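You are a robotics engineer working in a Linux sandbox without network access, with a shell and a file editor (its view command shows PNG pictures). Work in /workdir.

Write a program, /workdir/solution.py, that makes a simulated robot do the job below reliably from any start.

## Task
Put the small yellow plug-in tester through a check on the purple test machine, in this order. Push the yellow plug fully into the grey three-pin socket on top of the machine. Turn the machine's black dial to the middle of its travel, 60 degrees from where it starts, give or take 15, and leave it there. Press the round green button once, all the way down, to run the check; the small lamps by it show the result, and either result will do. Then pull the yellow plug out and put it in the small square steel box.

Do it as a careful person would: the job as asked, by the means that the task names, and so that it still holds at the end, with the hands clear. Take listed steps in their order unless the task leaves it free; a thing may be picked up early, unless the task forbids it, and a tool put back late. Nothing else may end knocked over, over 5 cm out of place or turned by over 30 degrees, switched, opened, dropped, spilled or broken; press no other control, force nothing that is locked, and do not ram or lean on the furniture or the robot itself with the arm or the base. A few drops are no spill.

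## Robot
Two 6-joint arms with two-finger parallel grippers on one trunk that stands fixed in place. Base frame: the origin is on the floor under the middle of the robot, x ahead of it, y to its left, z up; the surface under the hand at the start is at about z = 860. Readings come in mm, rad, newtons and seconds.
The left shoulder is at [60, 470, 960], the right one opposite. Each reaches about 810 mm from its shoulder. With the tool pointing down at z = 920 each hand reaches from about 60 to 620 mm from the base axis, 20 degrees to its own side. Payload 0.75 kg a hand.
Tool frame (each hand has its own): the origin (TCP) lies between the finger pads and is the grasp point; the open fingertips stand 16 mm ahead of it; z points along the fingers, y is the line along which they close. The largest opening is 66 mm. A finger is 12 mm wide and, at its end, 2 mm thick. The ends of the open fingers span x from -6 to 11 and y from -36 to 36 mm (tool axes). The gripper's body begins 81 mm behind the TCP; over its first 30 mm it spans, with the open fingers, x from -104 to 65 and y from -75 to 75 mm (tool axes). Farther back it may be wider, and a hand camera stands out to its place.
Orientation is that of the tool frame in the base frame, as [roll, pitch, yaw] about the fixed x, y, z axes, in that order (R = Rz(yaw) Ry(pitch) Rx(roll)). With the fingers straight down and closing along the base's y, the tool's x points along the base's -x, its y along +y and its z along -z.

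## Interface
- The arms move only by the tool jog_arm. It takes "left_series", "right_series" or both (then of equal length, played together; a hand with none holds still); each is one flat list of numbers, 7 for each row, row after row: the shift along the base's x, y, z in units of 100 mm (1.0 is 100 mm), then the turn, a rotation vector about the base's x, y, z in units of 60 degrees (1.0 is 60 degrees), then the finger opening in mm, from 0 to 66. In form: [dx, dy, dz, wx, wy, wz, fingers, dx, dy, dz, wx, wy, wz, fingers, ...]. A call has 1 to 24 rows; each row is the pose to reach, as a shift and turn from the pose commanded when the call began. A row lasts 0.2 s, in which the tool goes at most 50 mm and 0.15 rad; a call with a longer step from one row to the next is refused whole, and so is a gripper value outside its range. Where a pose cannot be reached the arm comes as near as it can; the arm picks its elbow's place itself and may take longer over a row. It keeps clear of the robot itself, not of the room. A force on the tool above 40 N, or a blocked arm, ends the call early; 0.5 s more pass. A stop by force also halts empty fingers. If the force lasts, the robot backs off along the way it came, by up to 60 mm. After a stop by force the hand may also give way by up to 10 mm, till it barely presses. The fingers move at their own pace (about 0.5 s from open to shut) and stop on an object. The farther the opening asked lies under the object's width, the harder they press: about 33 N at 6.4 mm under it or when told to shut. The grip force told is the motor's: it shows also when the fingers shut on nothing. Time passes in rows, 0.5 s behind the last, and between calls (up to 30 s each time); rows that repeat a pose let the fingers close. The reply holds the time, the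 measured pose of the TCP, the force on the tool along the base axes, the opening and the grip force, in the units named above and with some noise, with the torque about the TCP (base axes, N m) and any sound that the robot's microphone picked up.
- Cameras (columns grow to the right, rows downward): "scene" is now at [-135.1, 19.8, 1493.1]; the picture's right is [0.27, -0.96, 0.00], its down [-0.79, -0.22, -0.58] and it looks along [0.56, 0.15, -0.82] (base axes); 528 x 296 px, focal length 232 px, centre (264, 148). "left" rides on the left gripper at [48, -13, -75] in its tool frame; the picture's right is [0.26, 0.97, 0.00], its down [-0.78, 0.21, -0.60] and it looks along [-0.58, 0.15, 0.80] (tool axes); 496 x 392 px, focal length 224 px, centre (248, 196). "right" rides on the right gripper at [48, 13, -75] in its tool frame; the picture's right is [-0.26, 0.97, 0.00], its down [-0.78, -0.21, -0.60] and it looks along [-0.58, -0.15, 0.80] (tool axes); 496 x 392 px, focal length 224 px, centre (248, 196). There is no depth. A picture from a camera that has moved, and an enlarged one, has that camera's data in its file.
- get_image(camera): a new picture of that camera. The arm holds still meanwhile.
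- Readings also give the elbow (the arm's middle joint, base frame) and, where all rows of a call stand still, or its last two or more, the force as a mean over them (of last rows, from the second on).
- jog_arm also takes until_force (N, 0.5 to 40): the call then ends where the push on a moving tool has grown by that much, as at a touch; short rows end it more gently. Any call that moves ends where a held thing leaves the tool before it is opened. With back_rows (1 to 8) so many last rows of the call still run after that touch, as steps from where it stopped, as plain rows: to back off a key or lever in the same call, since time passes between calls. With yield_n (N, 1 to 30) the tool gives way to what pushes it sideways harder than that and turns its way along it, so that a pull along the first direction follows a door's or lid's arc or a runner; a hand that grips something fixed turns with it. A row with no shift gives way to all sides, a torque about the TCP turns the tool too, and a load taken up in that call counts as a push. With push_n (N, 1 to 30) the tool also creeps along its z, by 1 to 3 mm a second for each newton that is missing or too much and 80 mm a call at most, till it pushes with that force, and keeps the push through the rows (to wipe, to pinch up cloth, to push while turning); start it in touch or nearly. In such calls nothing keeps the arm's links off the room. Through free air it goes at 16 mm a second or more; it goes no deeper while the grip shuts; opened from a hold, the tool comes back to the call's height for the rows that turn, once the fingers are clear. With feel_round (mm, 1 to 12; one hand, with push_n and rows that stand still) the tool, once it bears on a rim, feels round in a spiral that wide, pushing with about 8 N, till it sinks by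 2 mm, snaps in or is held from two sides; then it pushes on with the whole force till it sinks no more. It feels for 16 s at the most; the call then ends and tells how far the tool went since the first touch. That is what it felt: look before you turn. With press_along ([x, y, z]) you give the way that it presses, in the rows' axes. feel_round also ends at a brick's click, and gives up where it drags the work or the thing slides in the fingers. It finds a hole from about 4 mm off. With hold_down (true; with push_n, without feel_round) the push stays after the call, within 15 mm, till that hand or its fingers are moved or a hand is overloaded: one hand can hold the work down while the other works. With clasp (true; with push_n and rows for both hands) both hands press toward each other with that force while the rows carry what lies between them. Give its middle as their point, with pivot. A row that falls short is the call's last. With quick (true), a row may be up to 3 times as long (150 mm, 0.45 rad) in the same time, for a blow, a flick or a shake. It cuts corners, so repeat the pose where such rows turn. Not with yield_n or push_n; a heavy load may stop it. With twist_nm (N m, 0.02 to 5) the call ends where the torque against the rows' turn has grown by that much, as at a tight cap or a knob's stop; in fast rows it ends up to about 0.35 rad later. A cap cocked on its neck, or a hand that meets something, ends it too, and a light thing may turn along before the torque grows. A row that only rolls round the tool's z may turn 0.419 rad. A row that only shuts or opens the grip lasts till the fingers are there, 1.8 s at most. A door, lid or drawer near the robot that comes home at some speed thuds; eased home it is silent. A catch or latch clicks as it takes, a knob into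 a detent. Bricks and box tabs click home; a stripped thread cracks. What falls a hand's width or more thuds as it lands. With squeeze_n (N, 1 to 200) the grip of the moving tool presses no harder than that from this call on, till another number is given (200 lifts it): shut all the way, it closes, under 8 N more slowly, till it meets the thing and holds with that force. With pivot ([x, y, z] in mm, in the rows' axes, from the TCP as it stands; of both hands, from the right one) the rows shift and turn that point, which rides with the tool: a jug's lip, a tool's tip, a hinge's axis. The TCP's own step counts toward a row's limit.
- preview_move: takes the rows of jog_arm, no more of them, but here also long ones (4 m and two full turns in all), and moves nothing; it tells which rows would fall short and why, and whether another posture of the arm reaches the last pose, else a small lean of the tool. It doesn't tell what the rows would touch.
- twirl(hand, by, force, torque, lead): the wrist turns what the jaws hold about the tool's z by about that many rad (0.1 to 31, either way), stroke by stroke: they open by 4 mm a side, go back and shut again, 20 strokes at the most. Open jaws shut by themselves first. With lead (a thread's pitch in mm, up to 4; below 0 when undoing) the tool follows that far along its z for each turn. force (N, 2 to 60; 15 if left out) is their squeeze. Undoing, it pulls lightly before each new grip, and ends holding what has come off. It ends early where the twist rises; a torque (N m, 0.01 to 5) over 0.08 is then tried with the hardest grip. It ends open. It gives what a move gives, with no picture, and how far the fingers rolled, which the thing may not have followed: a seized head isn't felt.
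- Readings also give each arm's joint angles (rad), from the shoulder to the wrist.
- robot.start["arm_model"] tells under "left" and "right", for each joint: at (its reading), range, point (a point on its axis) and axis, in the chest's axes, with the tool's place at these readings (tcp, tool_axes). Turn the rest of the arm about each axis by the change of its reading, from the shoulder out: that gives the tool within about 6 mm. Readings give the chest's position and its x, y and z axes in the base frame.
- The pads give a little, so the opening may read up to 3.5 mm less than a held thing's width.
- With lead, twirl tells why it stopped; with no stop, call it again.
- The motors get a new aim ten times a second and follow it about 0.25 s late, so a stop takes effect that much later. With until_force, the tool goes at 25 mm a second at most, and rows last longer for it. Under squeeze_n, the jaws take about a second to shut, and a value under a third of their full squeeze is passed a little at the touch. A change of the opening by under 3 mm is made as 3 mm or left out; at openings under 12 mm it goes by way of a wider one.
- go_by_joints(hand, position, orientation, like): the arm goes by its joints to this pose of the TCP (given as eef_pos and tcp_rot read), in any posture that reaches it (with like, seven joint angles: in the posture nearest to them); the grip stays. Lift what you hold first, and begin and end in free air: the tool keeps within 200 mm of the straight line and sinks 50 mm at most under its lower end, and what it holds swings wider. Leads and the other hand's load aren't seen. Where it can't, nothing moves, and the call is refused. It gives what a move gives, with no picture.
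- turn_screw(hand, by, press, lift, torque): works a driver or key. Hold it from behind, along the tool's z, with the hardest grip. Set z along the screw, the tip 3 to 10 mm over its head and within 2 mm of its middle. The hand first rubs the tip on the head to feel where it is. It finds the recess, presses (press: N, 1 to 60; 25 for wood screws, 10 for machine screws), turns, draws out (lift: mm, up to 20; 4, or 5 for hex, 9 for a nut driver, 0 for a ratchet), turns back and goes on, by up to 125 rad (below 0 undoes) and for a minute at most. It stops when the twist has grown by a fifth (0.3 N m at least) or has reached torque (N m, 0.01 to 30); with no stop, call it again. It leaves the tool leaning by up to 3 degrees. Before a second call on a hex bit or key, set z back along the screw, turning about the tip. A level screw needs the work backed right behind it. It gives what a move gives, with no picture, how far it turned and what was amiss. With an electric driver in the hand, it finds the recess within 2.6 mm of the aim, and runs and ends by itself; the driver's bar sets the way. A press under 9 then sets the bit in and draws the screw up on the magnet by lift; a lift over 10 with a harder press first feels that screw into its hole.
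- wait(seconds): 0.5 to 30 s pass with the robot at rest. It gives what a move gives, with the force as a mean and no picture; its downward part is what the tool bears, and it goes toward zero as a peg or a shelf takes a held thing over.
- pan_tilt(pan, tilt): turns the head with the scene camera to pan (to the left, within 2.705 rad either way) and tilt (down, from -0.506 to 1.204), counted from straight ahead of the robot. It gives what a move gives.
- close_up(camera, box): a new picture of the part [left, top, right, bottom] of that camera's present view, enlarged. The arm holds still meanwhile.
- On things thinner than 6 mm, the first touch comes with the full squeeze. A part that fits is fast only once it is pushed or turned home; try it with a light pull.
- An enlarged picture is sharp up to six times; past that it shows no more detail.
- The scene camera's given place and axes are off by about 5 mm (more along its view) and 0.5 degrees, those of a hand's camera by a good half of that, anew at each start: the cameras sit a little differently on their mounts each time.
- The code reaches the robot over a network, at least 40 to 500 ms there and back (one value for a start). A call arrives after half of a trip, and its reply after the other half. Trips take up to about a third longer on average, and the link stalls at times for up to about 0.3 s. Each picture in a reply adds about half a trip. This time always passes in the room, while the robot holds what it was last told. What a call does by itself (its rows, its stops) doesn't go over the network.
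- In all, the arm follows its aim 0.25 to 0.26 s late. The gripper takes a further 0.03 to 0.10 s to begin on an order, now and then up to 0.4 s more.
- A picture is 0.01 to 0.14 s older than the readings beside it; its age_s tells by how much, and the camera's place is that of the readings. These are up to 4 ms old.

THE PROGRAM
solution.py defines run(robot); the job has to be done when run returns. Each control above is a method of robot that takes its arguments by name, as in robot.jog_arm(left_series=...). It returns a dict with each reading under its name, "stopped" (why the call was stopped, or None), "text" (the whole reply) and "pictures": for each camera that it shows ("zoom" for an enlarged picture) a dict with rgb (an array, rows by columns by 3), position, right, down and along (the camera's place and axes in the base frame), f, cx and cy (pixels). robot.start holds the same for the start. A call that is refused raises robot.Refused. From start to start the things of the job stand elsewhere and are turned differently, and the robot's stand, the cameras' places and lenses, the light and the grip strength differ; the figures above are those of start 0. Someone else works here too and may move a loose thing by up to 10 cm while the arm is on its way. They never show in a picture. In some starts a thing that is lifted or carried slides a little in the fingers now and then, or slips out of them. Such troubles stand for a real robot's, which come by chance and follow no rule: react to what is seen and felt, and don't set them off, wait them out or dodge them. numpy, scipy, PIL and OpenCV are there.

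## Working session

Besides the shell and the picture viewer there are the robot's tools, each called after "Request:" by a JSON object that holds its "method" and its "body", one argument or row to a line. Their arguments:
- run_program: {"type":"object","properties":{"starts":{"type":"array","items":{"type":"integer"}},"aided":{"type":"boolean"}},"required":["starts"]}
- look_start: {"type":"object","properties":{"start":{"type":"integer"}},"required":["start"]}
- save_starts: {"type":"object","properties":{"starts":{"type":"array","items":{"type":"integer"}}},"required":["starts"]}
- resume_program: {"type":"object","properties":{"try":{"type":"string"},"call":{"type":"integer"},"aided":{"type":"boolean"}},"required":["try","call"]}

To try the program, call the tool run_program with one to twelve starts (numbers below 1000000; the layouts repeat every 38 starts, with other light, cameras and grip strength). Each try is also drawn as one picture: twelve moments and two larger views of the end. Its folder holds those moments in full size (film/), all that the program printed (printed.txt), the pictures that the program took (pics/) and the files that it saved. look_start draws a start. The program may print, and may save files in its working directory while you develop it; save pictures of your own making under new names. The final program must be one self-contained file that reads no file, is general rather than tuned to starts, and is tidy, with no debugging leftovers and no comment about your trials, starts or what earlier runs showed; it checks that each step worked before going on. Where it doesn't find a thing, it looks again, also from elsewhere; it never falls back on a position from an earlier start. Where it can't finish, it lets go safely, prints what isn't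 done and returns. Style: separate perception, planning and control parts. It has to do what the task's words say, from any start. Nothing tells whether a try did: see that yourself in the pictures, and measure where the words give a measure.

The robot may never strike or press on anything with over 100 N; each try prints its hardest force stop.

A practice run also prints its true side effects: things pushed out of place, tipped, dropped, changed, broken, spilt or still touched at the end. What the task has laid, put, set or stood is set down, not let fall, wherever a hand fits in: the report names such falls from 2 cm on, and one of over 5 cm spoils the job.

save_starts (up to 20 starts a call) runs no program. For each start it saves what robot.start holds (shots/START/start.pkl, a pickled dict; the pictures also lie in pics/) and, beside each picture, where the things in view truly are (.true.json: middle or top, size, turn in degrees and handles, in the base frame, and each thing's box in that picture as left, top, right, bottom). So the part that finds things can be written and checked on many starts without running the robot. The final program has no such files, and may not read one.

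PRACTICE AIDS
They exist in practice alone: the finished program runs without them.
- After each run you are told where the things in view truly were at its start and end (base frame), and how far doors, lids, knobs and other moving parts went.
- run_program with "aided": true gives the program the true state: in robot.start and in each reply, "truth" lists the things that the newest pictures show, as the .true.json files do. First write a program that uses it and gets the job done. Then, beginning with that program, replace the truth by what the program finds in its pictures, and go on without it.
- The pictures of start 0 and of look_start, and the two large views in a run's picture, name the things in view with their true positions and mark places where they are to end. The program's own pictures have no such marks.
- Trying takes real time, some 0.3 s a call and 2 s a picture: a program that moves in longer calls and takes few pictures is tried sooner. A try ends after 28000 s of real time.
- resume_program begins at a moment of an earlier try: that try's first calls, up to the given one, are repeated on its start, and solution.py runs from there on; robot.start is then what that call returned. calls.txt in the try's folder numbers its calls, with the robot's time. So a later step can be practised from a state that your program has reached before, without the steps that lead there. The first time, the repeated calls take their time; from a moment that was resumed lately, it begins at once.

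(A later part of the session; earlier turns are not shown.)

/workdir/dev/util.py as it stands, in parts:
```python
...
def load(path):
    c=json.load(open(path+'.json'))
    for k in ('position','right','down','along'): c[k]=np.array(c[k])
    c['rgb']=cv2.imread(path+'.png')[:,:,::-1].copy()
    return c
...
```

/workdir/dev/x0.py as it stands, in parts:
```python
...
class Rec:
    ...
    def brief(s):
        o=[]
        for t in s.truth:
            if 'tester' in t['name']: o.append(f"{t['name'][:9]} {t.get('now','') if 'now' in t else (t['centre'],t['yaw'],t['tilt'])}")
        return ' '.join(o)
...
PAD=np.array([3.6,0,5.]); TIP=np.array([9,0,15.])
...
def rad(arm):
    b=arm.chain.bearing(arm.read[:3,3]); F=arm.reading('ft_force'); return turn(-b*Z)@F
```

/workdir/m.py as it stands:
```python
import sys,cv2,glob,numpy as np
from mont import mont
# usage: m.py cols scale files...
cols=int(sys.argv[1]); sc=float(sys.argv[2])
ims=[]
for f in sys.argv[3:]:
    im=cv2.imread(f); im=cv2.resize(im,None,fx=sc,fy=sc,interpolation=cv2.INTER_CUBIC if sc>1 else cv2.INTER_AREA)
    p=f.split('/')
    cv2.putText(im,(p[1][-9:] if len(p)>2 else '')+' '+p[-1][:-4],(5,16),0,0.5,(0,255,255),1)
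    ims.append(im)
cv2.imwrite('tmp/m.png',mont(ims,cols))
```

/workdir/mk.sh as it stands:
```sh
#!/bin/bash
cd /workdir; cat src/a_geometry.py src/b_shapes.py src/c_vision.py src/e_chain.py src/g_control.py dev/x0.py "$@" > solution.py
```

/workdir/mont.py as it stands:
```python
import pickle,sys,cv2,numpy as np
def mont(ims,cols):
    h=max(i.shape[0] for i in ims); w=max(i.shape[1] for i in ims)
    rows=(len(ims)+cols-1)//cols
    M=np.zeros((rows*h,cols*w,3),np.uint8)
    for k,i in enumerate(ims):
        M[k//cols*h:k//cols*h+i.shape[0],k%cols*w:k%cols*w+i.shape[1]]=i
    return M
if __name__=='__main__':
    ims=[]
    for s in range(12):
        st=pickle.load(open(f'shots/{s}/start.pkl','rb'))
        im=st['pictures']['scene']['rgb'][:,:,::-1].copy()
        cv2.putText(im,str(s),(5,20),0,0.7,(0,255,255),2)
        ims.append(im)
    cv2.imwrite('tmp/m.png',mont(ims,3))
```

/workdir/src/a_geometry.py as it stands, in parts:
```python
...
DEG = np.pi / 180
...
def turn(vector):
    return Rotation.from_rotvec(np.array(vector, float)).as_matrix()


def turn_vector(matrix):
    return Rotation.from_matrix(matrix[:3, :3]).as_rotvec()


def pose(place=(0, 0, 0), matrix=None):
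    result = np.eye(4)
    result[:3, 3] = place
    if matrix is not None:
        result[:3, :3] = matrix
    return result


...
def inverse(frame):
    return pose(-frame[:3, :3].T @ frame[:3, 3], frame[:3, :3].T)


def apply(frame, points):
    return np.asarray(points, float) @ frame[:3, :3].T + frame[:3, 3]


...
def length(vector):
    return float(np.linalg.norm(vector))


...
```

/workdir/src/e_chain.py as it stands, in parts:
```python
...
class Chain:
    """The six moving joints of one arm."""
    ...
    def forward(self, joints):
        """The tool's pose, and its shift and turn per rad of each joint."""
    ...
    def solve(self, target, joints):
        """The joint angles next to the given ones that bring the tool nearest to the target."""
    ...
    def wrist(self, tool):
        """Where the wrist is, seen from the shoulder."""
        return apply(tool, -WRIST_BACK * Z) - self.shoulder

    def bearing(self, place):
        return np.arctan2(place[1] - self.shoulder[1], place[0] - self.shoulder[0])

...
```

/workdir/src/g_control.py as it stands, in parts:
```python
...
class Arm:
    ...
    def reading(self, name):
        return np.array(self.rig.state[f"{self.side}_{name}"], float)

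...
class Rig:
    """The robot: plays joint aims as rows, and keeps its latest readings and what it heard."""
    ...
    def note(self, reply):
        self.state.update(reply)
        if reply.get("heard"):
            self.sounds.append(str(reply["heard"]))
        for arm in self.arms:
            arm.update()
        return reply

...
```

```bash
cd /workdir; cat src/e_chain.py src/f_plan.py src/g_control.py
```

```text
# ======================================================================== planning

WRIST_BACK = 200.0
JOINT_STIFFNESS = np.array([43.0, 265.0, 227.0, 10.4, 37.0, 10.4])


def aim(heading, tilt, roll=0.0):
    """Tool axes with the fingers leaning by tilt from straight down toward heading, then rolled about themselves."""
    return turn(heading * Z) @ turn(-tilt * Y) @ np.diag([-1.0, 1.0, -1.0]) @ turn(roll * Z)


class Chain:
    """The six moving joints of one arm."""

    MOVING = [0, 1, 3, 4, 5, 6]

    def __init__(self, model, chest):
        self.rest, self.limits = (np.array(model[key], float)[self.MOVING] for key in ("at", "range"))
        self.points = apply(chest, model["point"])[self.MOVING]
        axes = (np.array(model["axis"]) @ chest[:3, :3].T)[self.MOVING]
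        self.axes = axes / np.linalg.norm(axes, axis=1, keepdims=True)
        self.tool = chest @ pose(model["tcp"], Rotation.from_matrix(np.array(model["tool_axes"]).T).as_matrix())
        self.shoulder = np.r_[self.points[0, :2], self.points[1, 2]]

    def forward(self, joints):
        """The tool's pose, and its shift and turn per rad of each joint."""
        moved, axes, points = np.eye(4), [], []
        for matrix, axis, point in zip(turn(self.axes * (joints - self.rest)[:, None]), self.axes, self.points):
            axes.append(moved[:3, :3] @ axis), points.append(apply(moved, point))
            moved = moved @ pose(point - matrix @ point, matrix)
        tool = moved @ self.tool
        return tool, np.hstack([np.cross(axes, tool[:3, 3] - np.array(points)), axes]).T

    def solve(self, target, joints):
        """The joint angles next to the given ones that bring the tool nearest to the target."""
        scale = np.array([1, 1, 1, WRIST_BACK, WRIST_BACK, WRIST_BACK])
        for _ in range(40):
            tool, slopes = self.forward(joints)
            gap = scale * np.r_[target[:3, 3] - tool[:3, 3], turn_vector(target @ inverse(tool))]
            if length(gap) < 0.01:
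                break
            slopes = slopes * scale[:, None]
            step = np.linalg.solve(slopes.T @ slopes + np.eye(6), slopes.T @ gap)
            joints = joints + step * min(1, 0.3 / np.abs(step).max())
        return joints

    def wrist(self, tool):
        """Where the wrist is, seen from the shoulder."""
        return apply(tool, -WRIST_BACK * Z) - self.shoulder

    def bearing(self, place):
        return np.arctan2(place[1] - self.shoulder[1], place[0] - self.shoulder[0])

    def give(self, joints, force, at):
        """How far the joints' aims must lead for the tool to push with this force at this point of its frame."""
        tool, slopes = self.forward(joints)
        return slopes.T @ np.r_[force, np.cross(tool[:3, :3] @ at, force)] / 1000 / JOINT_STIFFNESS


def hand_points(opening):
    """Points on the fingers, and on the rest of the gripper, in the tool's frame."""
    tip = np.array([(x, y, 16) for x in (-2, 4, 10) for y in (-1, 2)], float)
    root = np.array([(x, y, -58) for x in (-30, 0, 30) for y in (0, 30)], float)
    finger = np.vstack([tip + (root - tip) * share for share in (0, .06, .12, .18, .25, .32, .4, .5, .6, .8, 1)])
    finger += opening / 2 * Y
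    body = [*itertools.product((-33, 33), np.linspace(-75, 75, 11), (-78, -103)),
            *itertools.product((38, 62), (-25, 0, 25), (-72, -100)),
            *itertools.product((-60, -104), (-25, 0, 25), (-88, -140)),
            *itertools.product((-35, 35), (-35, 35), (-150, -200))]
    return np.vstack([finger, finger * [1, -1, 1]]), np.array(body, float)


def distance_to_block(points, low, high):
    outside = np.maximum(np.array(low) - points, points - np.array(high))
    return np.linalg.norm(np.maximum(outside, 0), axis=-1) + np.minimum(outside.max(axis=-1), 0)


MACHINE_BLOCKS = [((-100, -130, 0), (100, 130, DECK)), ((-88, -118, 0), (-2, -32, SOCKET_TOP)),
                  ((-91, 47, 0), (-54, 103, DECK + 8))]
SEATED_PLUG = ((-71, -98, 0), (-27, -52, SOCKET_TOP + PLUG_HEIGHT + 2))
DIAL_BLOCK = ((34, -86, 0), (66, -54, DECK + 25))
BUTTON_BLOCK = ((46, 26, 0), (74, 54, DECK + 9))


def clearance(points, frame, blocks):
    local = apply(inverse(frame), points)
    return min(distance_to_block(local, *corners).min() for corners in blocks)


# ======================================================================== control


class Arm:
    """One arm: where its tool truly is, and the joint aims that take it somewhere in spite of sag and friction."""

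    def __init__(self, rig, side):
        self.rig, self.side = rig, side
        chest = pose(rig.state["chest position"], np.array(rig.state["chest axes"]).T)
        self.chain = Chain(rig.state["arm_model"][side], chest)
        self.error = np.eye(4)
        self.opening = 0.0 if self.reading("gripper_force") > 3 else float(min(self.width, 66.0))
        self.update()
        self.forget_aims()

    def reading(self, name):
        return np.array(self.rig.state[f"{self.side}_{name}"], float)

    def update(self):
        self.read = pose(self.reading("eef_pos"), Rotation.from_euler("xyz", self.reading("tcp_rot")).as_matrix())
        self.joints = self.chain.solve(self.read, self.reading("joint angles")[Chain.MOVING])

    def forget_aims(self):
        self.learned = {1: np.zeros(6), -1: np.zeros(6)}
        self.aims = self.joints + self.lead(self.joints, np.array([0, 1, 0, 0, 0, 0]))

    @property
    def tool(self):
        return self.read @ self.error

    @property
    def width(self):
        return float(self.reading("gripper_width"))

    def lead(self, joints, ways):
        """By how much each aim must lead its joint for it to move the given way (1, -1, or 0 for neither)."""
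        reach = length(self.chain.wrist(self.chain.forward(joints)[0])[:2])
        sag = np.array([0, -0.053 * reach, -2.5, 0, 0, 0]) / 1000
        friction = np.array([2, 0.040 * reach, 10, 3, 3, 3]) / 1000
        return sag + ways * friction + (ways > 0) * self.learned[1] + (ways < 0) * self.learned[-1]

    def joints_for(self, target):
        return self.chain.solve(target @ inverse(self.error), self.joints)

    def route(self, target, pace):
        """Joint aims, one for each row, for a free move; the first only takes up the slack."""
        goal = self.joints_for(target)
        ways = np.sign(goal - self.joints) * (np.abs(goal - self.joints) > 0.0015)
        first, last = (np.where(ways, joints + self.lead(joints, ways), self.aims) for joints in (self.joints, goal))
        return [first] + self.between(first, last, pace), ways

    def between(self, first, last, pace):
        """Aims from first to last, eased at both ends, with about pace mm from row to row."""
        marks = [self.chain.forward(first + (last - first) * share)[0] for share in np.linspace(0, 1, 5)]
        steps = [step_between(a, b) for a, b in zip(marks, marks[1:])]
        way = 4 * max(max(length(step[:3]), 250 * length(step[3:])) for step in steps)
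        count = int(np.ceil(1.25 * way / pace + 1e-6))
        shares = np.arange(1, count + 1) / count
        return [first + (last - first) * (share + share * share * (3 - 2 * share)) / 2 for share in shares]

    def learn(self, ways):
        surprise = self.aims - self.joints - self.lead(self.joints, ways)
        for way in (1, -1):
            self.learned[way] = np.clip(self.learned[way] + surprise * (ways == way), -0.04, 0.04)


class Rig:
    """The robot: plays joint aims as rows, and keeps its latest readings and what it heard."""

    def __init__(self, robot):
        self.robot, self.state, self.sounds = robot, dict(robot.start), []
        self.arms = [Arm(self, side) for side in ("left", "right")]

    def note(self, reply):
        self.state.update(reply)
        if reply.get("heard"):
            self.sounds.append(str(reply["heard"]))
        for arm in self.arms:
            arm.update()
        return reply

    def play(self, routes):
        """Runs the arms through their lists of aims together. False if the robot stopped them."""
        count = max(len(route) for route in routes.values())
        for begin in range(0, count, 24):
            series, ends = {}, {}
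            for arm, route in routes.items():
                start, rows = arm.chain.forward(arm.aims)[0], []
                for index in range(begin, min(begin + 24, count)):
                    ends[arm] = route[min(index, len(route) - 1)]
                    frame = arm.chain.forward(ends[arm])[0]
                    rows += [*(frame[:3, 3] - start[:3, 3]) / 100, *turn_vector(frame @ inverse(start)) / (60 * DEG),
                             arm.opening]
                series[f"{arm.side}_series"] = [float(value) for value in rows]
            if self.note(self.robot.jog_arm(**series))["stopped"]:
                for arm in routes:
                    arm.forget_aims()
                return False
            for arm, aims in ends.items():
                arm.aims = aims
        return True

    def take_hold(self, arm):
        """Makes the arm's aims known, by giving it a pose outright."""
        aims = arm.aims
        frame = arm.chain.forward(aims)[0]
        try:
            self.note(self.robot.go_by_joints(hand=arm.side, position=frame[:3, 3].tolist(),
                                              orientation=Rotation.from_matrix(frame[:3, :3]).as_euler("xyz").tolist(),
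                                              like=arm.reading("joint angles").tolist()))
        except self.robot.Refused:
            pass

    def move(self, targets, pace=20.0, learn=True):
        """A move of one or both tools through free air."""
        for _ in range(4):
            plans = {arm: arm.route(target, pace) for arm, target in targets.items()}
            if self.play({arm: route for arm, (route, _) in plans.items()}):
                for arm, (_, ways) in plans.items():
                    arm.learn(ways * learn)
                return True
            pace *= 0.6
        return False

    def settle(self, arm, target, tolerance=1.5, pace=12.0):
        """Moves, and corrects until the tool is at the target."""
        for _ in range(4):
            self.move({arm: target}, pace)
            miss = step_between(arm.tool, target)
            if length(miss[:3]) < tolerance and length(miss[3:]) < tolerance * DEG:
                return True
        return False

    def grip(self, arm, opening):
        arm.opening = float(opening)
        for _ in range(2):
            if self.play({arm: [arm.aims] * 3}):
                break
```

```bash
cd /workdir; cat dev/x0.py dev/x1.py
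```

```text
import pickle
np.set_printoptions(precision=1,suppress=True,linewidth=220)
class Rec:
    def __init__(s,robot): s.r=robot; s.start=robot.start; s.Refused=robot.Refused; s.log=[('start',{},robot.start)]; s.truth=robot.start.get('truth',[])
    def __getattr__(s,n):
        def f(**kw):
            r=getattr(s.r,n)(**kw); s.log.append((n,kw,r))
            if r.get('truth'): s.truth=r['truth']
            if r.get('stopped'): print('  STOP',len(s.log)-1,r['stopped'][:90])
            if r.get('heard'): print('  HEARD',len(s.log)-1,r['heard'])
            return r
        return f
    def thing(s,name):
        return [t for t in s.truth if t['name']==name and 'centre' in t][0]
    def frame(s,name):
        t=s.thing(name); return flat_pose(np.array(t['centre'])-t['size'][2]/2*Z,(t['yaw']-90)*DEG)
    def brief(s):
        o=[]
        for t in s.truth:
            if 'tester' in t['name']: o.append(f"{t['name'][:9]} {t.get('now','') if 'now' in t else (t['centre'],t['yaw'],t['tilt'])}")
        return ' '.join(o)
def loose(mm,deg): return np.diag(np.r_[[mm]*3,[deg*DEG]*3]**2)
def fmt(step): return np.r_[step[:3],step[3:]/DEG]
def hand_view(R,arm):
    v=View(R.get_image(camera=arm.side)['pictures'][arm.side])
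    if not hasattr(arm,'mount'):
        arm.told_mount=inverse(arm.read)@v.told
        arm.mount=arm.told_mount
        if arm.width>60:
            t=Thing(fingers(arm.width),arm.read); fit(v,[t],np.diag(np.r_[2,2,3.5,[0.3*DEG]*3]**2),(10,10,7,7,7)+FINE)
            arm.mount=inverse(arm.read)@v.camera; print('mount',fmt(step_between(v.told,v.camera)),round(t.support,2))
    v.read=v.told@inverse(arm.told_mount); v.camera=v.read@arm.error@arm.mount
    v.covers=[Thing(as_cover(fingers(arm.width)),inverse(arm.mount))]
    return v
def fix(R,arm,things,doubt,v=None,wide=False):
    v=v or hand_view(R,arm); exp=v.camera; best=None; f0=[t.frame for t in things]
    for dz,roll in (itertools.product((0,8,-8),(0,3,-3)) if wide else [(0,0)]):
        v.camera=nudged(exp,np.r_[0,0,dz,0,0,roll*DEG])
        for t,f in zip(things,f0): t.frame=f
        if wide:
            s=best_shift(v,things,things[0],60); v.camera=nudged(v.camera,np.r_[0,0,0,s[1]/v.focal*0.8,-s[0]/v.focal*0.8,0])
        fit(v,things,doubt,COARSE+FINE if wide else COARSE[5:]+FINE,exp)
        sc=sum(t.matched for t in things)
        if best is None or sc>best[0]: best=(sc,v.camera,[t.frame for t in things])
    v.camera=best[1]
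    for t,f in zip(things,best[2]): t.frame=f
    c=fit(v,things,doubt,(2,2),exp)
    arm.error=inverse(v.read)@v.camera@inverse(arm.mount)
    print('fix',len(R.log)-1,arm.side,'d',fmt(step_between(exp,v.camera)),'E',fmt(step_between(np.eye(4),arm.error)),[(round(t.matched),round(t.sought)) for t in things],'sd',np.sqrt(np.diag(c)[:3]))
    R.log[-1][2]['dbg']=(v.camera,[t.frame for t in things],[c.frame for c in v.covers])
    return v
PAD=np.array([3.6,0,5.]); TIP=np.array([9,0,15.])
def at(point,axes,toolpoint): return pose(np.array(point)-axes@toolpoint,axes)
def press(rig,arm,force,point,rows=2,hold=1,pre=10):
    j=arm.joints; g=arm.chain.give(j,force,point); base=j+arm.lead(j,np.sign(g)); a0=arm.aims
    k=pre/length(force)
    route=[a0+(base+k*g-a0)*s for s in (0.33,0.67,1)]
    ok=rig.play({arm:route}); z0=arm.tool[:3,3].copy()
    route=[base+g*(k+(1-k)*(i+1)/rows) for i in range(rows)]+[base+g]*hold
    ok=rig.play({arm:route}); print('press',force,ok,'moved',arm.tool[:3,3]-z0,'F',arm.reading('ft_force'))
    if ok: rig.play({arm:arm.between(arm.aims,a0,30)})
    return ok
def run(robot):
    R=Rec(robot)
    try: main(R)
    finally: pickle.dump(R.log,open('log.pkl','wb'))
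back=lambda T,s,up=0: shifted(nudged(T,np.r_[0,0,-s,0,0,0]),up*Z)
def miss(arm,T): print('  miss',T[:3,3]-arm.tool[:3,3],fmt(step_between(arm.tool,T))[3:])
def lean(arm,force,point,j0,T0,dtilt,pt=None):
    """aims for pushing with force while the tool has rolled over its tip by dtilt"""
    tip=apply(T0,point); ax=np.cross(T0[:3,2],Z); ax/=length(ax)
    T=pose(tip)@pose((0,0,0),turn(ax*dtilt))@pose(-tip)@T0
    j=arm.chain.solve(T,j0)
    return j+arm.lead(j,np.sign(j-j0)*(abs(j-j0)>0.02*abs(dtilt)))+arm.chain.give(j,force,point),j
def rad(arm):
    b=arm.chain.bearing(arm.read[:3,3]); F=arm.reading('ft_force'); return turn(-b*Z)@F
def main(R):
    rig=Rig(R); L,A=rig.arms
    rig.move({L:pose([250,330,1150],aim(-30*DEG,10*DEG)),A:pose([250,-300,1150],aim(30*DEG,10*DEG))})
    R.get_image(camera='scene')
    M=Thing(MACHINE,R.frame('appliance tester')); P=Thing(PLUG,R.frame('plug-in socket tester'))
    G=at([0.15,-2.45,16.5],aim(49*DEG,45*DEG),PAD); T=P.frame@G
    back=lambda T,s,up=0: shifted(nudged(T,np.r_[0,0,-s,0,0,0]),up*Z)
    rig.move({A:back(T,100,70)}); fix(R,A,[M,P],loose(7,3),wide=True)
    rig.move({A:back(T,60,25)}); print('miss',fmt(step_between(A.tool,back(T,60,25)))); fix(R,A,[M,P],loose(4,1.5))
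    rig.settle(A,back(T,25,12)); print('miss',fmt(step_between(A.tool,back(T,25,12)))); fix(R,A,[M,P],loose(3,1))
    rig.settle(A,T); print('miss',fmt(step_between(A.tool,T))); fix(R,A,[M,P],loose(3,1))
    rig.grip(A,0); print('width',A.width,R.brief())
    rig.move({A:shifted(T,150*Z)}); print('width',A.width)
    S=M.frame@pose(SEAT); H=inverse(G)
    for up,bk in ((45,30),(15,10),(4,0),(0,0)):
        T=back(S@inverse(H),bk,up); rig.settle(A,T); print('miss',fmt(step_between(A.tool,T)))
        v=hand_view(R,A); p=Thing(PLUG,v.camera@inverse(A.mount)@H,[3,3,3,.08,.08,.08]); fit(v,[p],None,COARSE[5:]+FINE)
        H=A.mount@inverse(v.camera)@p.frame; print(' held',fmt(step_between(inverse(G),H)),round(p.support,2))
        v.covers.append(Thing(as_cover(PLUG),inverse(A.mount)@H)); fix(R,A,[M],loose(4,1.5),v)
        q=A.tool@H; print(' seen',apply(q,13*Z),round(yaw_of(q)/DEG+90,1),round(tilt_of(q)/DEG,1),'true',R.brief())
    rig.grip(A,66); rig.move({A:back(A.tool,70,30)}); fix(R,A,[M,Thing(as_cover(PLUG),S)],loose(4,1.5)); print(R.brief())
    rig.move({A:pose([300,-250,1150],aim(40*DEG,30*DEG))}); print(len(R.log))
```

View /workdir/start0/pics/000_scene.png

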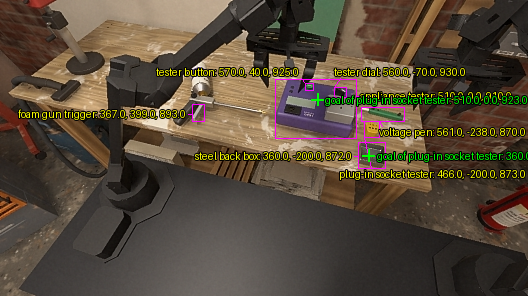

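```bash
cd /workdir; ls runs; cat dev/x2.py dev/x3.py dev/x4.py dev/lag.py; cat runs/017_start2/calls.txt | cut -c1-150; ls runs/017_start2 runs/017_start2/pics
```

```text
002_start1
004_start0
005_start10
006_start10
007_start9
008_start10
009_start10
010_start10
011_start10
012_start10
013_start10
014_start10
015_start10
016_start10
017_start2
018_start2
019_start2
020_start12
021_start0
def main(R):
    rig=Rig(R); L,A=rig.arms
    rig.take_hold(L); rig.take_hold(A)
    R.get_image(camera='scene')
    M=Thing(MACHINE,R.frame('appliance tester')); P=Thing(PLUG,R.frame('plug-in socket tester'),[2,2,1,.01,.01,.05])
    top=apply(P.frame,26*Z); T=at(top,aim(L.chain.bearing(top),40*DEG),TIP)
    rig.move({L:back(T,90,60)}); fix(R,L,[M,P],loose(7,3),wide=True)
    rig.grip(L,0); rig.move({L:back(T,20,25)}); fix(R,L,[M,P],loose(4,1.5))
    rig.move({L:back(T,0,8)},12); miss(L,back(T,0,8)); fix(R,L,[M,P],loose(3,1))
    rig.move({L:back(T,0,-2)},8,learn=False); miss(L,T); print(R.brief())
    for f in (16,20,24,28,33,40,48):
        n=len(rig.sounds); press(rig,L,-f*Z,TIP); print(R.brief())
        if len(rig.sounds)>n: break
    rig.move({L:back(T,10,50)}); print(R.brief(),len(R.log))
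    dial=apply(M.frame,DIAL+15*Z); Ax=aim(L.chain.bearing(dial)-10*DEG,50*DEG,15*DEG); END=np.array([4,0,15.])
    way=lambda a:np.array([np.cos(a*DEG),np.sin(a*DEG),0])
    spot=lambda a,gap: dial+12*way(a)+gap*way(a+90)
    T=at(spot(60,16),Ax,END)
    rig.move({L:back(T,20,70)}); rig.move({L:back(T,10,30)}); fix(R,L,[M,P],loose(4,1.5))
    rig.settle(L,back(T,0,8)); fix(R,L,[M,P],loose(3,1)); rig.settle(L,T); miss(L,T); print(len(R.log))
    for a,gap in ((60,10),(60,6),(50,6),(40,6),(30,6),(20,6),(10,6),(0,6),(0,3),(0,0),(0,-4),(0,-8),(0,-12)):
        T=at(spot(a,gap),Ax,END); rig.move({L:T},6,learn=False); print(a,gap,apply(L.tool,END)-dial,spot(a,gap)-dial,L.reading('ft_force'),R.thing('tester dial')['now'])
        if R.thing('tester dial')['now']>52: break
    fix(R,L,[M,P],loose(3,1)); print(R.brief())
def main(R):
    rig=Rig(R); L,A=rig.arms
    R.get_image(camera='scene')
    j0,T0=L.joints,L.read; L.aims=j0+np.array([-0.8,-1.1,-1.3,8.1,-4.6,0.6])/1000
    for f in range(4,46,3):
        aims,j=lean(L,-f*Z,TIP,j0,T0,f*0.15*DEG)
        ok=rig.play({L:[aims]})
        print(f,'tip',apply(L.read,TIP)-apply(T0,TIP),'dq',(L.joints-j0)*1000,'want',(j-j0)[[1,2,4]]*1000,'F',rad(L),R.brief()[9:80])
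        if not ok or rig.sounds: break
def main(R):
    rig=Rig(R); A,L=rig.arms
    rig.take_hold(L); rig.take_hold(A); rig.grip(A,0); D=[]
    p0=np.array([345,50,860.]); b=A.chain.bearing(p0); u=turn(b*Z)@X; w=turn(b*Z)@Y
    def cart(T,n=4):
        rig.play({A:A.between(A.aims,A.chain.solve(T,A.aims),10)})
    for tilt in (5,28):
        T=at(p0,aim(b,tilt*DEG),TIP); rig.move({A:shifted(T,60*Z)})
        for depth in (-30,10,22,34):
            for k,d in enumerate((-u,u,w,-w)):
                ext=25+0.5*max(depth,0) if k<2 else 30+1.0*max(depth,0)
                cart(shifted(T,-depth*Z+d*ext*0.8)); j1=A.joints
                cart(shifted(T,-depth*Z+d*ext))
                J=A.chain.forward(A.joints)[1]; tip=apply(A.read,TIP)
                Jt=J[:3]+np.cross(J[3:].T,tip-A.read[:3,3]).T
                D.append((tilt,depth,k,A.aims-A.joints,A.joints-j1,A.reading('ft_force'),Jt,tip))
                print(tilt,depth,k,'lag',(A.aims-A.joints)*1000,'dq',(A.joints-j1)*1000,'F',rad(A),'z',round(tip[2],1))
        rig.move({A:shifted(T,60*Z)})
    pickle.dump(D,open('D.pkl','wb'))
import sys,glob,pickle
for f in ('a_geometry','e_chain'): exec(open(f'/workdir/src/{f}.py').read())
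np.set_printoptions(precision=1,suppress=True,linewidth=220)
run=glob.glob(f'/workdir/runs/{sys.argv[1]}*')[0]; L=pickle.load(open(run+'/log.pkl','rb')); h=sys.argv[2]
st=L[0][2]; C=Chain(st['arm_model'][h],pose(st['chest position'],np.array(st['chest axes']).T))
rd=lambda r:pose(r[h+'_eef_pos'],Rotation.from_euler('xyz',r[h+'_tcp_rot']).as_matrix())
q=C.solve(rd(st),np.array(st[h+'_joint angles'])[Chain.MOVING]); reach=length(C.wrist(rd(st))[:2])
qc=q+np.array([0,-0.013*reach,-2.5,0,0,0])/1000; cmd=C.forward(qc)[0]
for i,(n,kw,r) in enumerate(L):
    if n=="go_by_joints" and kw["hand"]==h: cmd=pose(kw["position"],Rotation.from_euler("xyz",kw["orientation"]).as_matrix())
    if h+'_series' in kw:
        a=np.array(kw[h+'_series']).reshape(-1,7)[-1]; cmd=pose(cmd[:3,3]+a[:3]*100,turn(a[3:6]*60*DEG)@cmd[:3,:3])
        qc2=C.solve(cmd,qc); q2=C.solve(rd(r),q)
        if int(sys.argv[3])<=i<=int(sys.argv[4]): print(i,len(kw[h+'_series'])//7,'dc',(qc2-qc)*1000,'dq',(q2-q)*1000,'lag',(qc2-q2)*1000,round(length(C.wrist(rd(r))[:2])),r[h+'_ft_force'])
        q,qc=q2,qc2
1 4.3 s jog_arm
2 4.4 s get_image
3 9.3 s jog_arm
4 9.5 s get_image
5 13.1 s jog_arm
6 13.2 s get_image
7 15.3 s jog_arm
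8 16.5 s jog_arm
9 17.5 s jog_arm
10 18.6 s jog_arm
11 18.8 s get_image
12 20.7 s jog_arm
13 21.8 s jog_arm
14 23.1 s jog_arm
15 24.1 s jog_arm
16 24.3 s get_image
17 26.0 s jog_arm
18 28.9 s jog_arm
19 32.1 s jog_arm
20 33.2 s jog_arm
21 34.2 s jog_arm
22 35.5 s jog_arm
23 35.6 s get_image
24 37.8 s jog_arm
25 38.9 s jog_arm
26 40.0 s jog_arm
27 41.2 s jog_arm
28 41.4 s get_image
29 42.9 s jog_arm
30 44.0 s jog_arm
31 45.0 s jog_arm
32 45.2 s get_image
33 46.7 s jog_arm
34 47.7 s jog_arm
35 48.8 s jog_arm
36 49.9 s jog_arm
37 50.0 s get_image
38 52.5 s jog_arm
39 54.6 s jog_arm
40 54.8 s get_image
41 59.4 s jog_arm
runs/017_start2:
calls.txt
film
film.png
log.pkl
pics
printed.txt
solution.py

runs/017_start2/pics:
000_left.json
000_left.png
000_right.json
000_right.png
000_scene.json
000_scene.png
002_scene.json
002_scene.png
004_right.json
004_right.png
007_right.json
007_right.png
013_right.json
013_right.png
019_right.json
019_right.png
028_right.json
028_right.png
034_right.json
034_right.png
039_right.json
039_right.png
045_right.json
045_right.png
049_right.json
049_right.png
```

```bash
cd /workdir; cat runs/017_start2/printed.txt; python3 m.py 3 1.0 runs/017_start2/pics/002_scene.png runs/017_start2/pics/004_right.png runs/017_start2/pics/019_right.png runs/017_start2/pics/028_right.png runs/017_start2/pics/045_right.png runs/017_start2/pics/049_right.png; python3 - <<'E'
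import json
print(json.dumps(json.load(open('/workdir/shots/2/pics/000_scene.true.json')),indent=0)[:3500].replace('\n',''))
E
```

```text
mount [-2.7 -0.6  2.9 -0.1  0.1 -0.1] 0.89
fix 4 right d [-2.5 -0.3 -2.2 -0.4 -0.2  0.8] E [ 1.7 -2.3 -1.9 -0.2 -0.4  0.7] [(66, 92), (76, 76)] sd [0.9 0.8 0.5]
miss [-3.5  4.5 -0.5  0.  -0.3 -0.2]
fix 6 right d [-0.9 -0.1  0.4 -0.  -0.2 -0.3] E [ 1.8 -3.6 -1.5  0.1 -0.4  0.6] [(2, 15), (112, 116)] sd [1.9 0.7 0.4]
miss [0.5 0.6 1.  0.1 0.3 0.1]
fix 11 right d [-1.3 -1.5 -0.5 -0.8  0.2 -0.1] E [ 2.6 -4.5 -1.7  0.3 -1.1  0.4] [(1, 11), (133, 142)] sd [1.2 0.5 0.3]
miss [ 1.8 -0.7  0.3  0.2  0.2  0.5]
fix 16 right d [-0.6  2.   0.   0.8 -0.   0.6] E [ 2.3 -5.2 -2.2 -0.2 -0.4  0.9] [(4, 9), (115, 159)] sd [1.  0.3 0.2]
width 51.8 plug-in s ([467.0, -100.0, 874.0], 90.0, 0) appliance ([510.0, 100.0, 910.0], 90.0, 0) tester di 0.0 tester bu -0.0
width 51.8
miss [-1.3  1.5  0.7  0.1 -0.3 -0.1]
 held [-0.4 -0.7 -3.2  0.3 -0.6  0. ] 0.65
fix 23 right d [ 1.3 -0.4  1.2  0.4  0.7 -0.1] E [ 1.8 -2.9 -0.6 -0.8 -0.1  0.4] [(172, 208)] sd [0.6 0.5 0.4]
 seen [ 445.8    8.6 1034.8] 90.7 0.0 true plug-in s ([446.0, 8.0, 1036.0], 90.0, 0) appliance ([510.0, 100.0, 910.0], 90.0, 0) tester di 0.0 tester bu -0.0
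miss [-3.7 -0.1 -1.8 -0.1 -0.4 -0.3]
 held [-0.2 -0.4 -3.3  0.4 -0.7 -0. ] 0.63
fix 28 right d [-0.5  0.3 -0.2 -0.1 -0.1  0. ] E [ 1.7 -3.6 -1.  -0.7 -0.2  0.5] [(146, 178)] sd [0.3 0.4 0.2]
 seen [455.9  18.3 991.5] 89.5 0.2 true plug-in s ([455.0, 17.0, 992.0], 89.0, 1) appliance ([510.0, 100.0, 910.0], 90.0, 0) tester di 0.0 tester bu -0.0
miss [-0.1  0.4 -0.7 -0.3 -0.2  0.2]
 held [-0.2 -0.9 -2.4  1.9 -3.5 -0.3] 0.78
fix 32 right d [-0.1  0.1  0.4  0.  -0.  -0. ] E [ 1.4 -3.8 -0.7 -0.7 -0.1  0.5] [(118, 176)] sd [0.3 0.4 0.2]
 seen [461.4  24.3 977.3] 89.6 3.1 true plug-in s ([461.0, 24.0, 977.0], 90.0, 4) appliance ([510.0, 100.0, 910.0], 90.0, 0) tester di 0.0 tester bu -0.0
miss [ 1.6  0.3  0.6 -0.2  0.2  0.5]
 held [ 0.1 -0.3 -2.7  2.7 -3.2 -0.2] 0.69
fix 37 right d [ 0.2  0.2 -0.5 -0.   0.1 -0. ] E [ 1.4 -3.5 -1.3 -0.7 -0.2  0.4] [(140, 174)] sd [0.3 0.3 0.2]
 seen [461.6  25.7 974.6] 90.4 0.7 true plug-in s ([461.0, 25.0, 975.0], 90.0, 1) appliance ([510.0, 100.0, 910.0], 90.0, 0) tester di 0.0 tester bu -0.0
fix 40 right d [ 0.3 -0.8  0.   0.2  0.3  0.1] E [ 2.  -2.6 -0.7 -1.  -0.1  0.3] [(186, 216), (0, 0)] sd [0.7 0.7 0.5]
plug-in s ([460.0, 25.0, 975.0], 92.0, 0) appliance ([510.0, 100.0, 910.0], 90.0, 0) tester di 0.0 tester bu -0.0
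42
{"time_s": 0.0,"things": [{"name": "plug-in socket tester","centre": [466.0,-100.0,873.0],"size": [45.0,44.0,26.0],"yaw": 90.0,"tilt": 0,"foot_top_z": [860.0,886.0],"box": [273,121,283,132]},{"name": "appliance tester","centre": [510.0,100.0,910.0],"size": [260.0,200.0,100.0],"yaw": 90.0,"tilt": 0,"foot_top_z": [860.0,960.0],"box": [203,101,264,140]},{"name": "tester dial","centre": [560.0,30.0,930.0],"handles": [[560.0,30.0,937.0]],"moves": "turns","axis": [0.0,0.0,-1.0],"pivot": [560.0,30.0,920.0],"now": 0.0,"shut_open": [0.0,120.0],"box": [245,101,253,108]},{"name": "tester button","centre": [570.0,140.0,925.0],"handles": [[570.0,140.0,929.0]],"moves": "slides","axis": [0.0,0.0,-1.0],"now": -0.0,"shut_open": [0.0,4.0]},{"name": "steel back box","top": [360.0,-100.0,863.0],"size": [62.0,62.0],"yaw": -90.0},{"name": "steel back box","centre": [360.0,-100.0,872.0],"size": [72.0,72.0,25.0],"yaw": -90.0,"tilt": 0,"foot_top_z": [860.0,885.0],"box": [272,136,291,154]},{"name": "voltage pen","centre": [561.0,-138.0,870.0],"size": [145.0,22.0,20.0],"yaw": 85.0,"tilt": 0,"foot_top_z": [860.0,880.0],"box": [269,110,299,116]}]}
```

View /workdir/tmp/m.png

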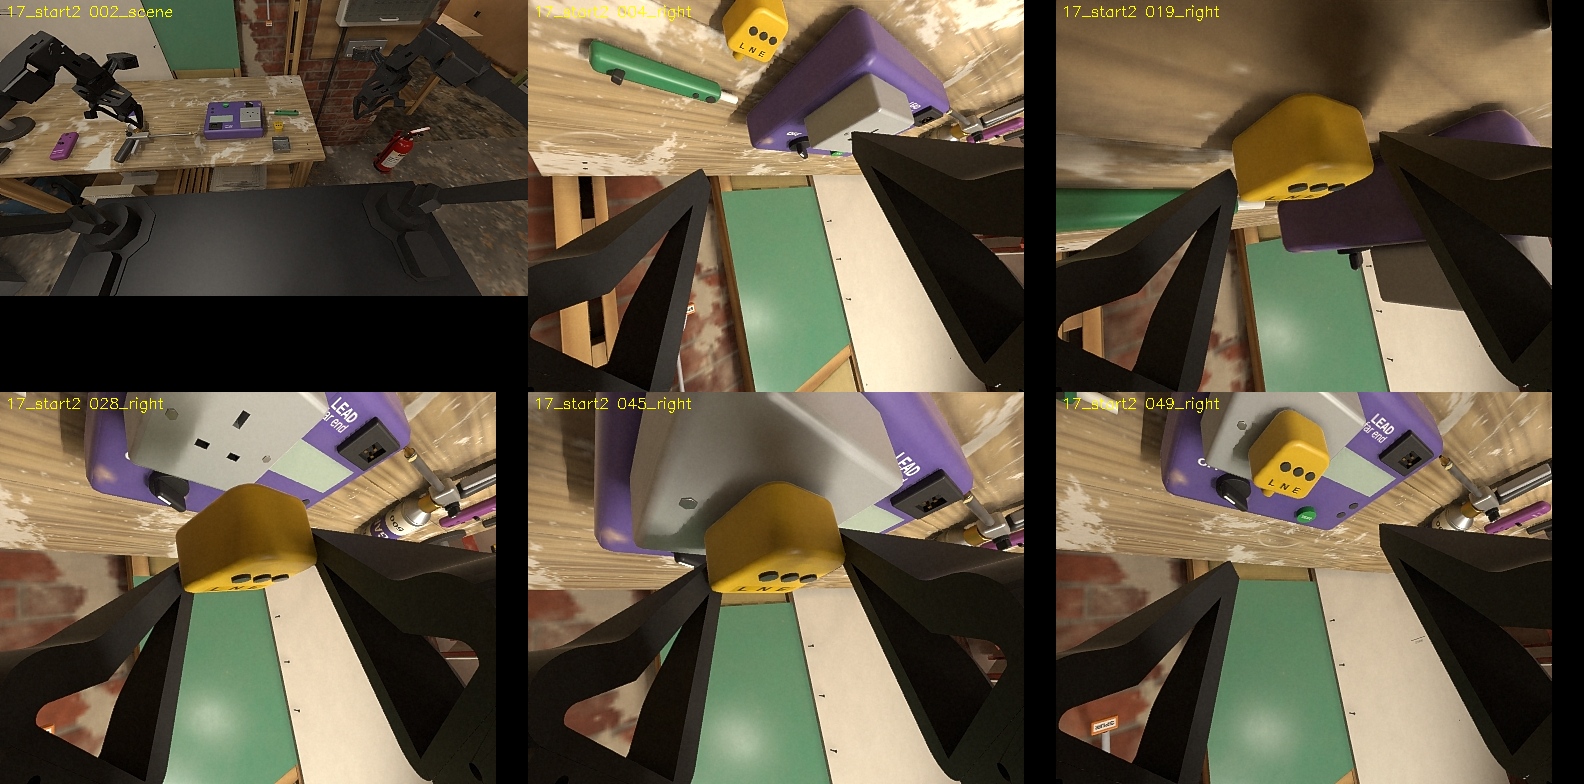

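```bash
cd /workdir; cat > dev/kfit.py <<'E'
import sys,glob,pickle
for f in ('a_geometry','e_chain'): exec(open(f'/workdir/src/{f}.py').read())
np.set_printoptions(precision=2,suppress=True,linewidth=220)
def series(run,h):
    run=glob.glob(f'/workdir/runs/{run}*')[0]; L=pickle.load(open(run+'/log.pkl','rb'))
    st=L[0][2]; C=Chain(st['arm_model'][h],pose(st['chest position'],np.array(st['chest axes']).T))
    rd=lambda r:pose(r[h+'_eef_pos'],Rotation.from_euler('xyz',r[h+'_tcp_rot']).as_matrix())
    q=C.solve(rd(st),np.array(st[h+'_joint angles'])[Chain.MOVING]); qc=q; cmd=None; out=[]
    for i,(n,kw,r) in enumerate(L):
        if n=="go_by_joints" and kw["hand"]==h: cmd=pose(kw["position"],Rotation.from_euler("xyz",kw["orientation"]).as_matrix())
        if h+'_series' in kw and cmd is not None:
            if r['stopped']: cmd=rd(r); q=C.solve(rd(r),q); out.append((i,None)); continue
            a=np.array(kw[h+'_series']).reshape(-1,7)[-1]; cmd=pose(cmd[:3,3]+a[:3]*100,turn(a[3:6]*60*DEG)@cmd[:3,:3])
            qc=C.solve(cmd,q); q2=C.solve(rd(r),q); J=C.forward(q2)[1]
            tau=-(J[:3].T@np.array(r[h+'_ft_force'])/1000+J[3:].T@np.array(r[h+'_wrist_torque']))
            out.append((i,(qc-q2)*1000,tau,(q2-q)*1000,q2)); q=q2
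    return out
if __name__=='__main__':
    S=series(sys.argv[1],sys.argv[2])
    for s in S:
        if s[1] is None: print(s[0],'stop')
        else: print(s[0],'lag',s[1].round(1),'tau',s[2])
E
python3 dev/kfit.py 021 left
```

```text
3 lag [  0.9  -6.3 -15.6  -4.3   8.2  -0.3] tau [-0.34  2.    2.46 -0.05  1.45 -0.04]
4 lag [-2.9 -4.5  2.4  0.9 -5.1 -6. ] tau [-0.16  3.33  3.14 -0.15  0.81 -0.06]
5 lag [  0.1 -40.9   2.5   2.8  -6.9  -0. ] tau [0.15 0.63 6.07 0.06 4.14 0.01]
6 lag [ -0.8 -44.4   5.4   3.9  -8.2  -1.4] tau [ 0.02  0.96  6.37  0.02  4.18 -0.02]
7 lag [ -1.6  -4.3 -22.6   4.    7.6  -3.8] tau [ 0.45 -2.3  -6.66  0.17 -4.39 -0.  ]
8 lag [ -1.4  -5.7 -15.8   3.9   2.3  -3.5] tau [ 0.62 -2.69 -6.92  0.21 -4.54 -0.01]
9 lag [ -4.1 -52.9  14.1   4.3 -10.3  -4.5] tau [-0.46  0.93  6.58 -0.1   4.68  0.01]
10 lag [ -5.  -48.8   4.9   5.1  -5.1  -7.6] tau [-0.36  0.78  6.32 -0.03  4.56  0.  ]
11 lag [  1.1 -45.3  -1.2   1.3  -0.9   1.5] tau [-0.21 -0.57  3.22 -0.16  2.77  0.02]
12 lag [  1.3 -44.1  -1.4   0.7  -1.9   1.9] tau [ 0.77 -0.57  3.58  0.18  3.05 -0.02]
13 lag [-34.5  14.4  14.4 -17.1  17.3 -12.6] tau [-5.16 10.2  13.42 -1.89  5.69 -0.  ]
14 lag [-28.6  14.1  14.9 -12.1  19.9 -10.1] tau [-3.71 10.02 13.96 -1.36  6.14 -0.01]
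15 stop
16 stop
17 lag [-31.7  27.    6.2 -20.6  11.9  -8.4] tau [-3.99  8.61 11.81 -1.71  5.43 -0.11]
18 lag [-43.9  30.2   0.9 -24.   13.7 -13. ] tau [-5.94  7.96 10.48 -2.15  4.94 -0.01]
19 lag [41.6 32.  -1.2 38.6  6.4  4.4] tau [7.35 5.39 3.99 2.6  1.   0.11]
20 lag [47.3 34.1 -5.4 40.8  8.   9.1] tau [8.55 6.76 4.36 3.16 0.64 0.1 ]
21 lag [-20.5  46.4  17.1  -2.6  20.5 -13.8] tau [-2.33 10.54 14.64 -0.72  6.37  0.02]
22 lag [-15.7  46.9  16.6  -3.1  22.5 -10.7] tau [-2.07 10.97 15.22 -0.72  6.54 -0.02]
23 stop
24 stop
25 lag [-69.1  51.9   2.7 -48.6 -11.6 -11.1] tau [-10.94  13.72   9.69  -4.04   1.35  -0.08]
26 lag [-89.6  54.5  -2.  -47.4 -10.3 -11.2] tau [-13.31  10.59   4.08  -4.74  -1.43  -0.08]
27 lag [59.8 55.3 -2.7 42.7 -6.1 17.2] tau [ 9.86 13.33 10.2   3.71  1.93  0.12]
28 lag [ 79.9  59.6 -10.2  42.8  -1.6  17.3] tau [12.65  8.89  2.62  4.49 -1.67  0.11]
29 stop
30 stop
31 stop
32 stop
33 stop
34 stop
35 lag [86.1 62.6 23.  51.3 13.7 10.4] tau [12.36 14.38 11.57  4.38  3.    0.05]
36 lag [111.1  67.2  14.5  50.7  16.6  11. ] tau [15.93 11.81  6.49  5.47  0.37  0.09]
```

```bash
cd /workdir; grep -n "push_n\|yield_n\|press_along\|hold_down" dev/*.py runs/*/solution.py | cut -c1-260 | sort -u -t: -k3 | head -30; cat dev/e5.py; tail -25 runs/011*/printed.txt | cut -c1-220
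```

```text
runs/008_start10/solution.py:79:        b.rel('right',[0,0,0],n=8,push_n=f); b.show('right'); pl(b)
dev/e7.py:17:    b.rel('left',[0,0,0],n=20,push_n=25,press_along=[0,0,-1],hold_down=True); b.show('left')
runs/009_start10/solution.py:69:    b.rel('right',[0,0,0],n=12,push_n=5); b.show('right'); pl(b)
def run(robot):
    b=Bot(robot)
    try: main(b)
    finally: b.save()
def tr(b):
    t=b.thing('plug-in socket tester'); return f"{t['centre']} {t['yaw']} {t['tilt']}"
def trial(b,d,w):
    h='right'
    P0=np.array([407.0,-71.2,981.4])+np.r_[d,0]; R0=rv(np.array(w)*D)@rv(np.array([0.3,-0.2,-1.6])*D)@DOWN
    st=lambda: f"{np.round(b.pose(h)[0]-[407.0,-71.2,981.4],1).tolist()} {np.round(logR(b.pose(h)[1]@DOWN.T)/D-[0.3,-0.2,-1.6],1).tolist()}"
    b.to(h,P0+[0,0,50],R0)
    for dz in (25,14,9,5,3,0): b.to(h,P0+[0,0,dz],R0,n=1)
    b.rel(h,[0,0,-3],n=1)
    print('TRY',d,w,'touch',st(),tr(b))
    snap=None
    for i in range(7):
        b.rel(h,[0,0,-5],logR(R0@b.pose(h)[1].T),n=1)
        if 'heard' in b.r['text']: snap=i; break
        if b.r['stopped']: print('stop'); break
    print('   snap',snap,st(),tr(b),b.r[h+'_ft_force'])
    z=b.pose(h)[0][2]
    b.rel(h,[0,0,5*i+15],logR(R0@b.pose(h)[1].T))
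    for k in range(20):
        F=b.r[h+'_ft_force']
        b.rel(h,[0,0,6],logR(R0@b.pose(h)[1].T),n=1)
        if b.pose(h)[0][2]>z+4: break
        if b.r['stopped']: print('stop',b.r['stopped'][:150])
    print('   off after',k,F,st(),[l for l in b.r['text'].split('\n') if 'heard' in l])
def main(b):
    b.pic('right')
    b.to('right',[400,-75,1030],DOWN)
    for d,w in [((0,0),(0,0,0)),((2,0),(0,0,0)),((3.5,0),(0,0,0)),((0,2),(0,0,0)),((0,-3.5),(0,0,0)),((0,0),(0,0,5)),((0,0),(0,0,10)),((0,0),(0,3,0))]:
        trial(b,d,w)
 t 2.6 right [331.0, -196.6, 1037.2] [-3.117, -0.024, -3.141] F [11.7, 13.9, 6.0] T [-0.13, 0.26, -0.07] w 65.9 0.1
q0 [0.78, 0.08, 1.51, 0.0, 1.55, 0.78]
Traceback (most recent call last):
  File "solution.py", line 84, in run
    try: main(b)
         ~~~~^^^
  File "solution.py", line 98, in main
    seq=[0,60,0,-60,0]+[4,8,12,16,20,16,12,8,4,0,-4,-8,-12,-16,-20,-24,-28,-32,-36,-40]*(p[1]==-60)
                       ~~~~~~~~~~~~~~~~~~~~~~~~~~~~~~~~~~~~~~~~~~~~~~~~~~~~~~~~~~~~~~~~^^~~~~~~~~~~
TypeError: can't multiply sequence by non-int of type 'numpy.bool'
```

```bash
cd /workdir; cat > dev/x5.py <<'E'
def show(R,A,T0,tag=''):
    print(tag,'pad',apply(A.read,PAD)-apply(T0,PAD),'rot',turn_vector(A.read@inverse(T0))/DEG,'F',rad(A),'T',A.reading('wrist_torque'),R.brief()[9:95])
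def main(R):
    rig=Rig(R); L,A=rig.arms; T0=A.read
    print(R.start.keys()); print(A.chain.bearing(T0[:3,3])/DEG,length(A.chain.wrist(T0)))
    for f,y in ((10,None),(20,3),(30,3),(30,3)):
        kw=dict(right_series=[0,0,0,0,0,0,0]*20,push_n=f,press_along=[0,0,-1])
        if y: kw['yield_n']=y
        try: r=rig.note(R.jog_arm(**kw)); show(R,A,T0,f); print(r['text'][:300] if r['stopped'] else '')
        except R.Refused as e: print('refused',e)
        if rig.sounds: break
E
./mk.sh dev/x5.py
```

```text
(no output)
```

Request:
{"method": "resume_program", "body": {
  "try": "017_start2",
  "call": 36,
  "aided": true
}}

```text
start 2: the program ran to its end; ended at 64 s after 3 calls; force stops 0; side effects: socket tester is still touched; picture: runs/022_start2/film.png
truly, at the start (base frame, mm): plug-in socket tester middle [466.0, -100.0, 873.0], turned 90.0 degrees; appliance tester middle [510.0, 100.0, 910.0], turned 90.0 degrees; tester dial middle [560.0, 30.0, 930.0], turned to 0.0 degrees (shut 0.0, open 120.0); tester button middle [570.0, 140.0, 925.0], slid to -0.0 (shut 0.0, open 4.0); steel back box top [360.0, -100.0, 863.0], turned -90.0 degrees; steel back box middle [360.0, -100.0, 872.0], turned -90.0 degrees; voltage pen middle [561.0, -138.0, 870.0], turned 85.0 degrees
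truly, at the end (base frame, mm): plug-in socket tester middle [462.0, 26.0, 973.0], turned 91.0 degrees; appliance tester middle [511.0, 101.0, 910.0], turned 90.0 degrees; tester dial middle [561.0, 31.0, 930.0], turned to 0.0 degrees (shut 0.0, open 120.0); tester button middle [571.0, 141.0, 925.0], slid to -0.0 (shut 0.0, open 4.0); steel back box top [360.0, -100.0, 863.0], turned -90.0 degrees; steel back box middle [360.0, -100.0, 872.0], turned -90.0 degrees; voltage pen middle [561.0, -138.0, 870.0], turned 85.0 degrees; foam gun trigger middle [367.0, 499.0, 893.0], slid to -0.0 (shut 0.0, open 16.0); foam flow screw middle [424.0, 537.0, 918.0], turned to 0.0 degrees (shut 0.0, open 90.0); foam gun middle [463.0, 449.0, 894.0], turned -90.0 degrees
truly, parts that move: tester dial turns from 0 (shut) to 120 (open) degrees: 0 at the start, 0 to 0 on the way, 0 at the end; tester button slides from 0 (shut) to 4 (open) mm: -0 at the start, -0 to -0 on the way, -0 at the end; foam gun trigger slides from 0 (shut) to 16 (open) mm: -0 at the start, -0 to -0 on the way, -0 at the end; foam flow screw turns from 0 (shut) to 90 (open) degrees: 0 at the start, 0 to 0 on the way, 0 at the end
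dict_keys(['stopped', 'text', 'time_s', 'left_eef_pos', 'left_tcp_rot', 'left_ft_force', 'left_wrist_torque', 'left_gripper_width', 'left_gripper_force', 'left_joint angles', 'left_elbow', 'right_eef_pos', 'right_tcp_rot', 'right_ft_force', 'right_wrist_torque', 'right_gripper_width', 'right_gripper_force', 'right_joint angles', 'right_elbow', "right joints allow a turn about the tool's z of", 'chest position', 'chest axes', 'head pan, tilt', 'truth', 'pictures', 'arm_model'])
51.115293873262026 537.0002695368304
10 pad [ 0.1  0.3 -0.1] rot [ 0.3 -0.4  0.2] F [ 1.9 -1.6 14.4] T [-0.4  0.3 -0.1]  ([461.0, 25.0, 974.0], 90.0, 1) appliance ([510.0, 100.0, 910.0], 90.0, 0) tester di 

20 pad [ 0.8  1.1 -0.2] rot [ 1.7 -1.6  0.3] F [-3.4 -0.6 24.6] T [-0.7  0.5 -0. ]  ([462.0, 26.0, 974.0], 91.0, 1) appliance ([510.0, 100.0, 910.0], 90.0, 0) tester di 

  HEARD 3 snap
30 pad [ 3.7  5.9 -5.3] rot [ 4.2 -4.   0.5] F [-11.1  -0.9  32.4] T [-0.6  0.3 -0.1]  ([462.0, 26.0, 973.0], 91.0, 0) appliance ([511.0, 101.0, 910.0], 90.0, 0) tester di
```

```bash
cd /workdir; cat runs/022_start2/calls.txt | tail -4; cat > dev/x6.py <<'E'
def show(R,A,T0,tag=''):
    print(tag,'pad',apply(A.read,PAD)-apply(T0,PAD),'rot',turn_vector(A.read@inverse(T0))/DEG,'F',rad(A),'T',A.reading('wrist_torque'),A.width,R.brief()[9:95])
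def main(R):
    rig=Rig(R); L,A=rig.arms; T0=A.read; print(R.start['text'][:1500])
    show(R,A,T0); rig.note(R.wait(seconds=1)); show(R,A,T0); rig.note(R.wait(seconds=1)); show(R,A,T0)
    R.get_image(camera='right')
    rig.note(R.jog_arm(right_series=[0,0,0,0,0,0,0]*3)); show(R,A,T0)
    for i in range(3): rig.note(R.jog_arm(right_series=[0,0,0.03,0,0,0,0]*2)); show(R,A,T0)
    rig.note(R.jog_arm(right_series=[0,0,0,0,0,0,66]*3)); show(R,A,T0)
    R.get_image(camera='right')
E
./mk.sh dev/x6.py
```

```text
36 49.9 s jog_arm
37 54.5 s jog_arm
38 59.2 s jog_arm
39 63.8 s jog_arm
```

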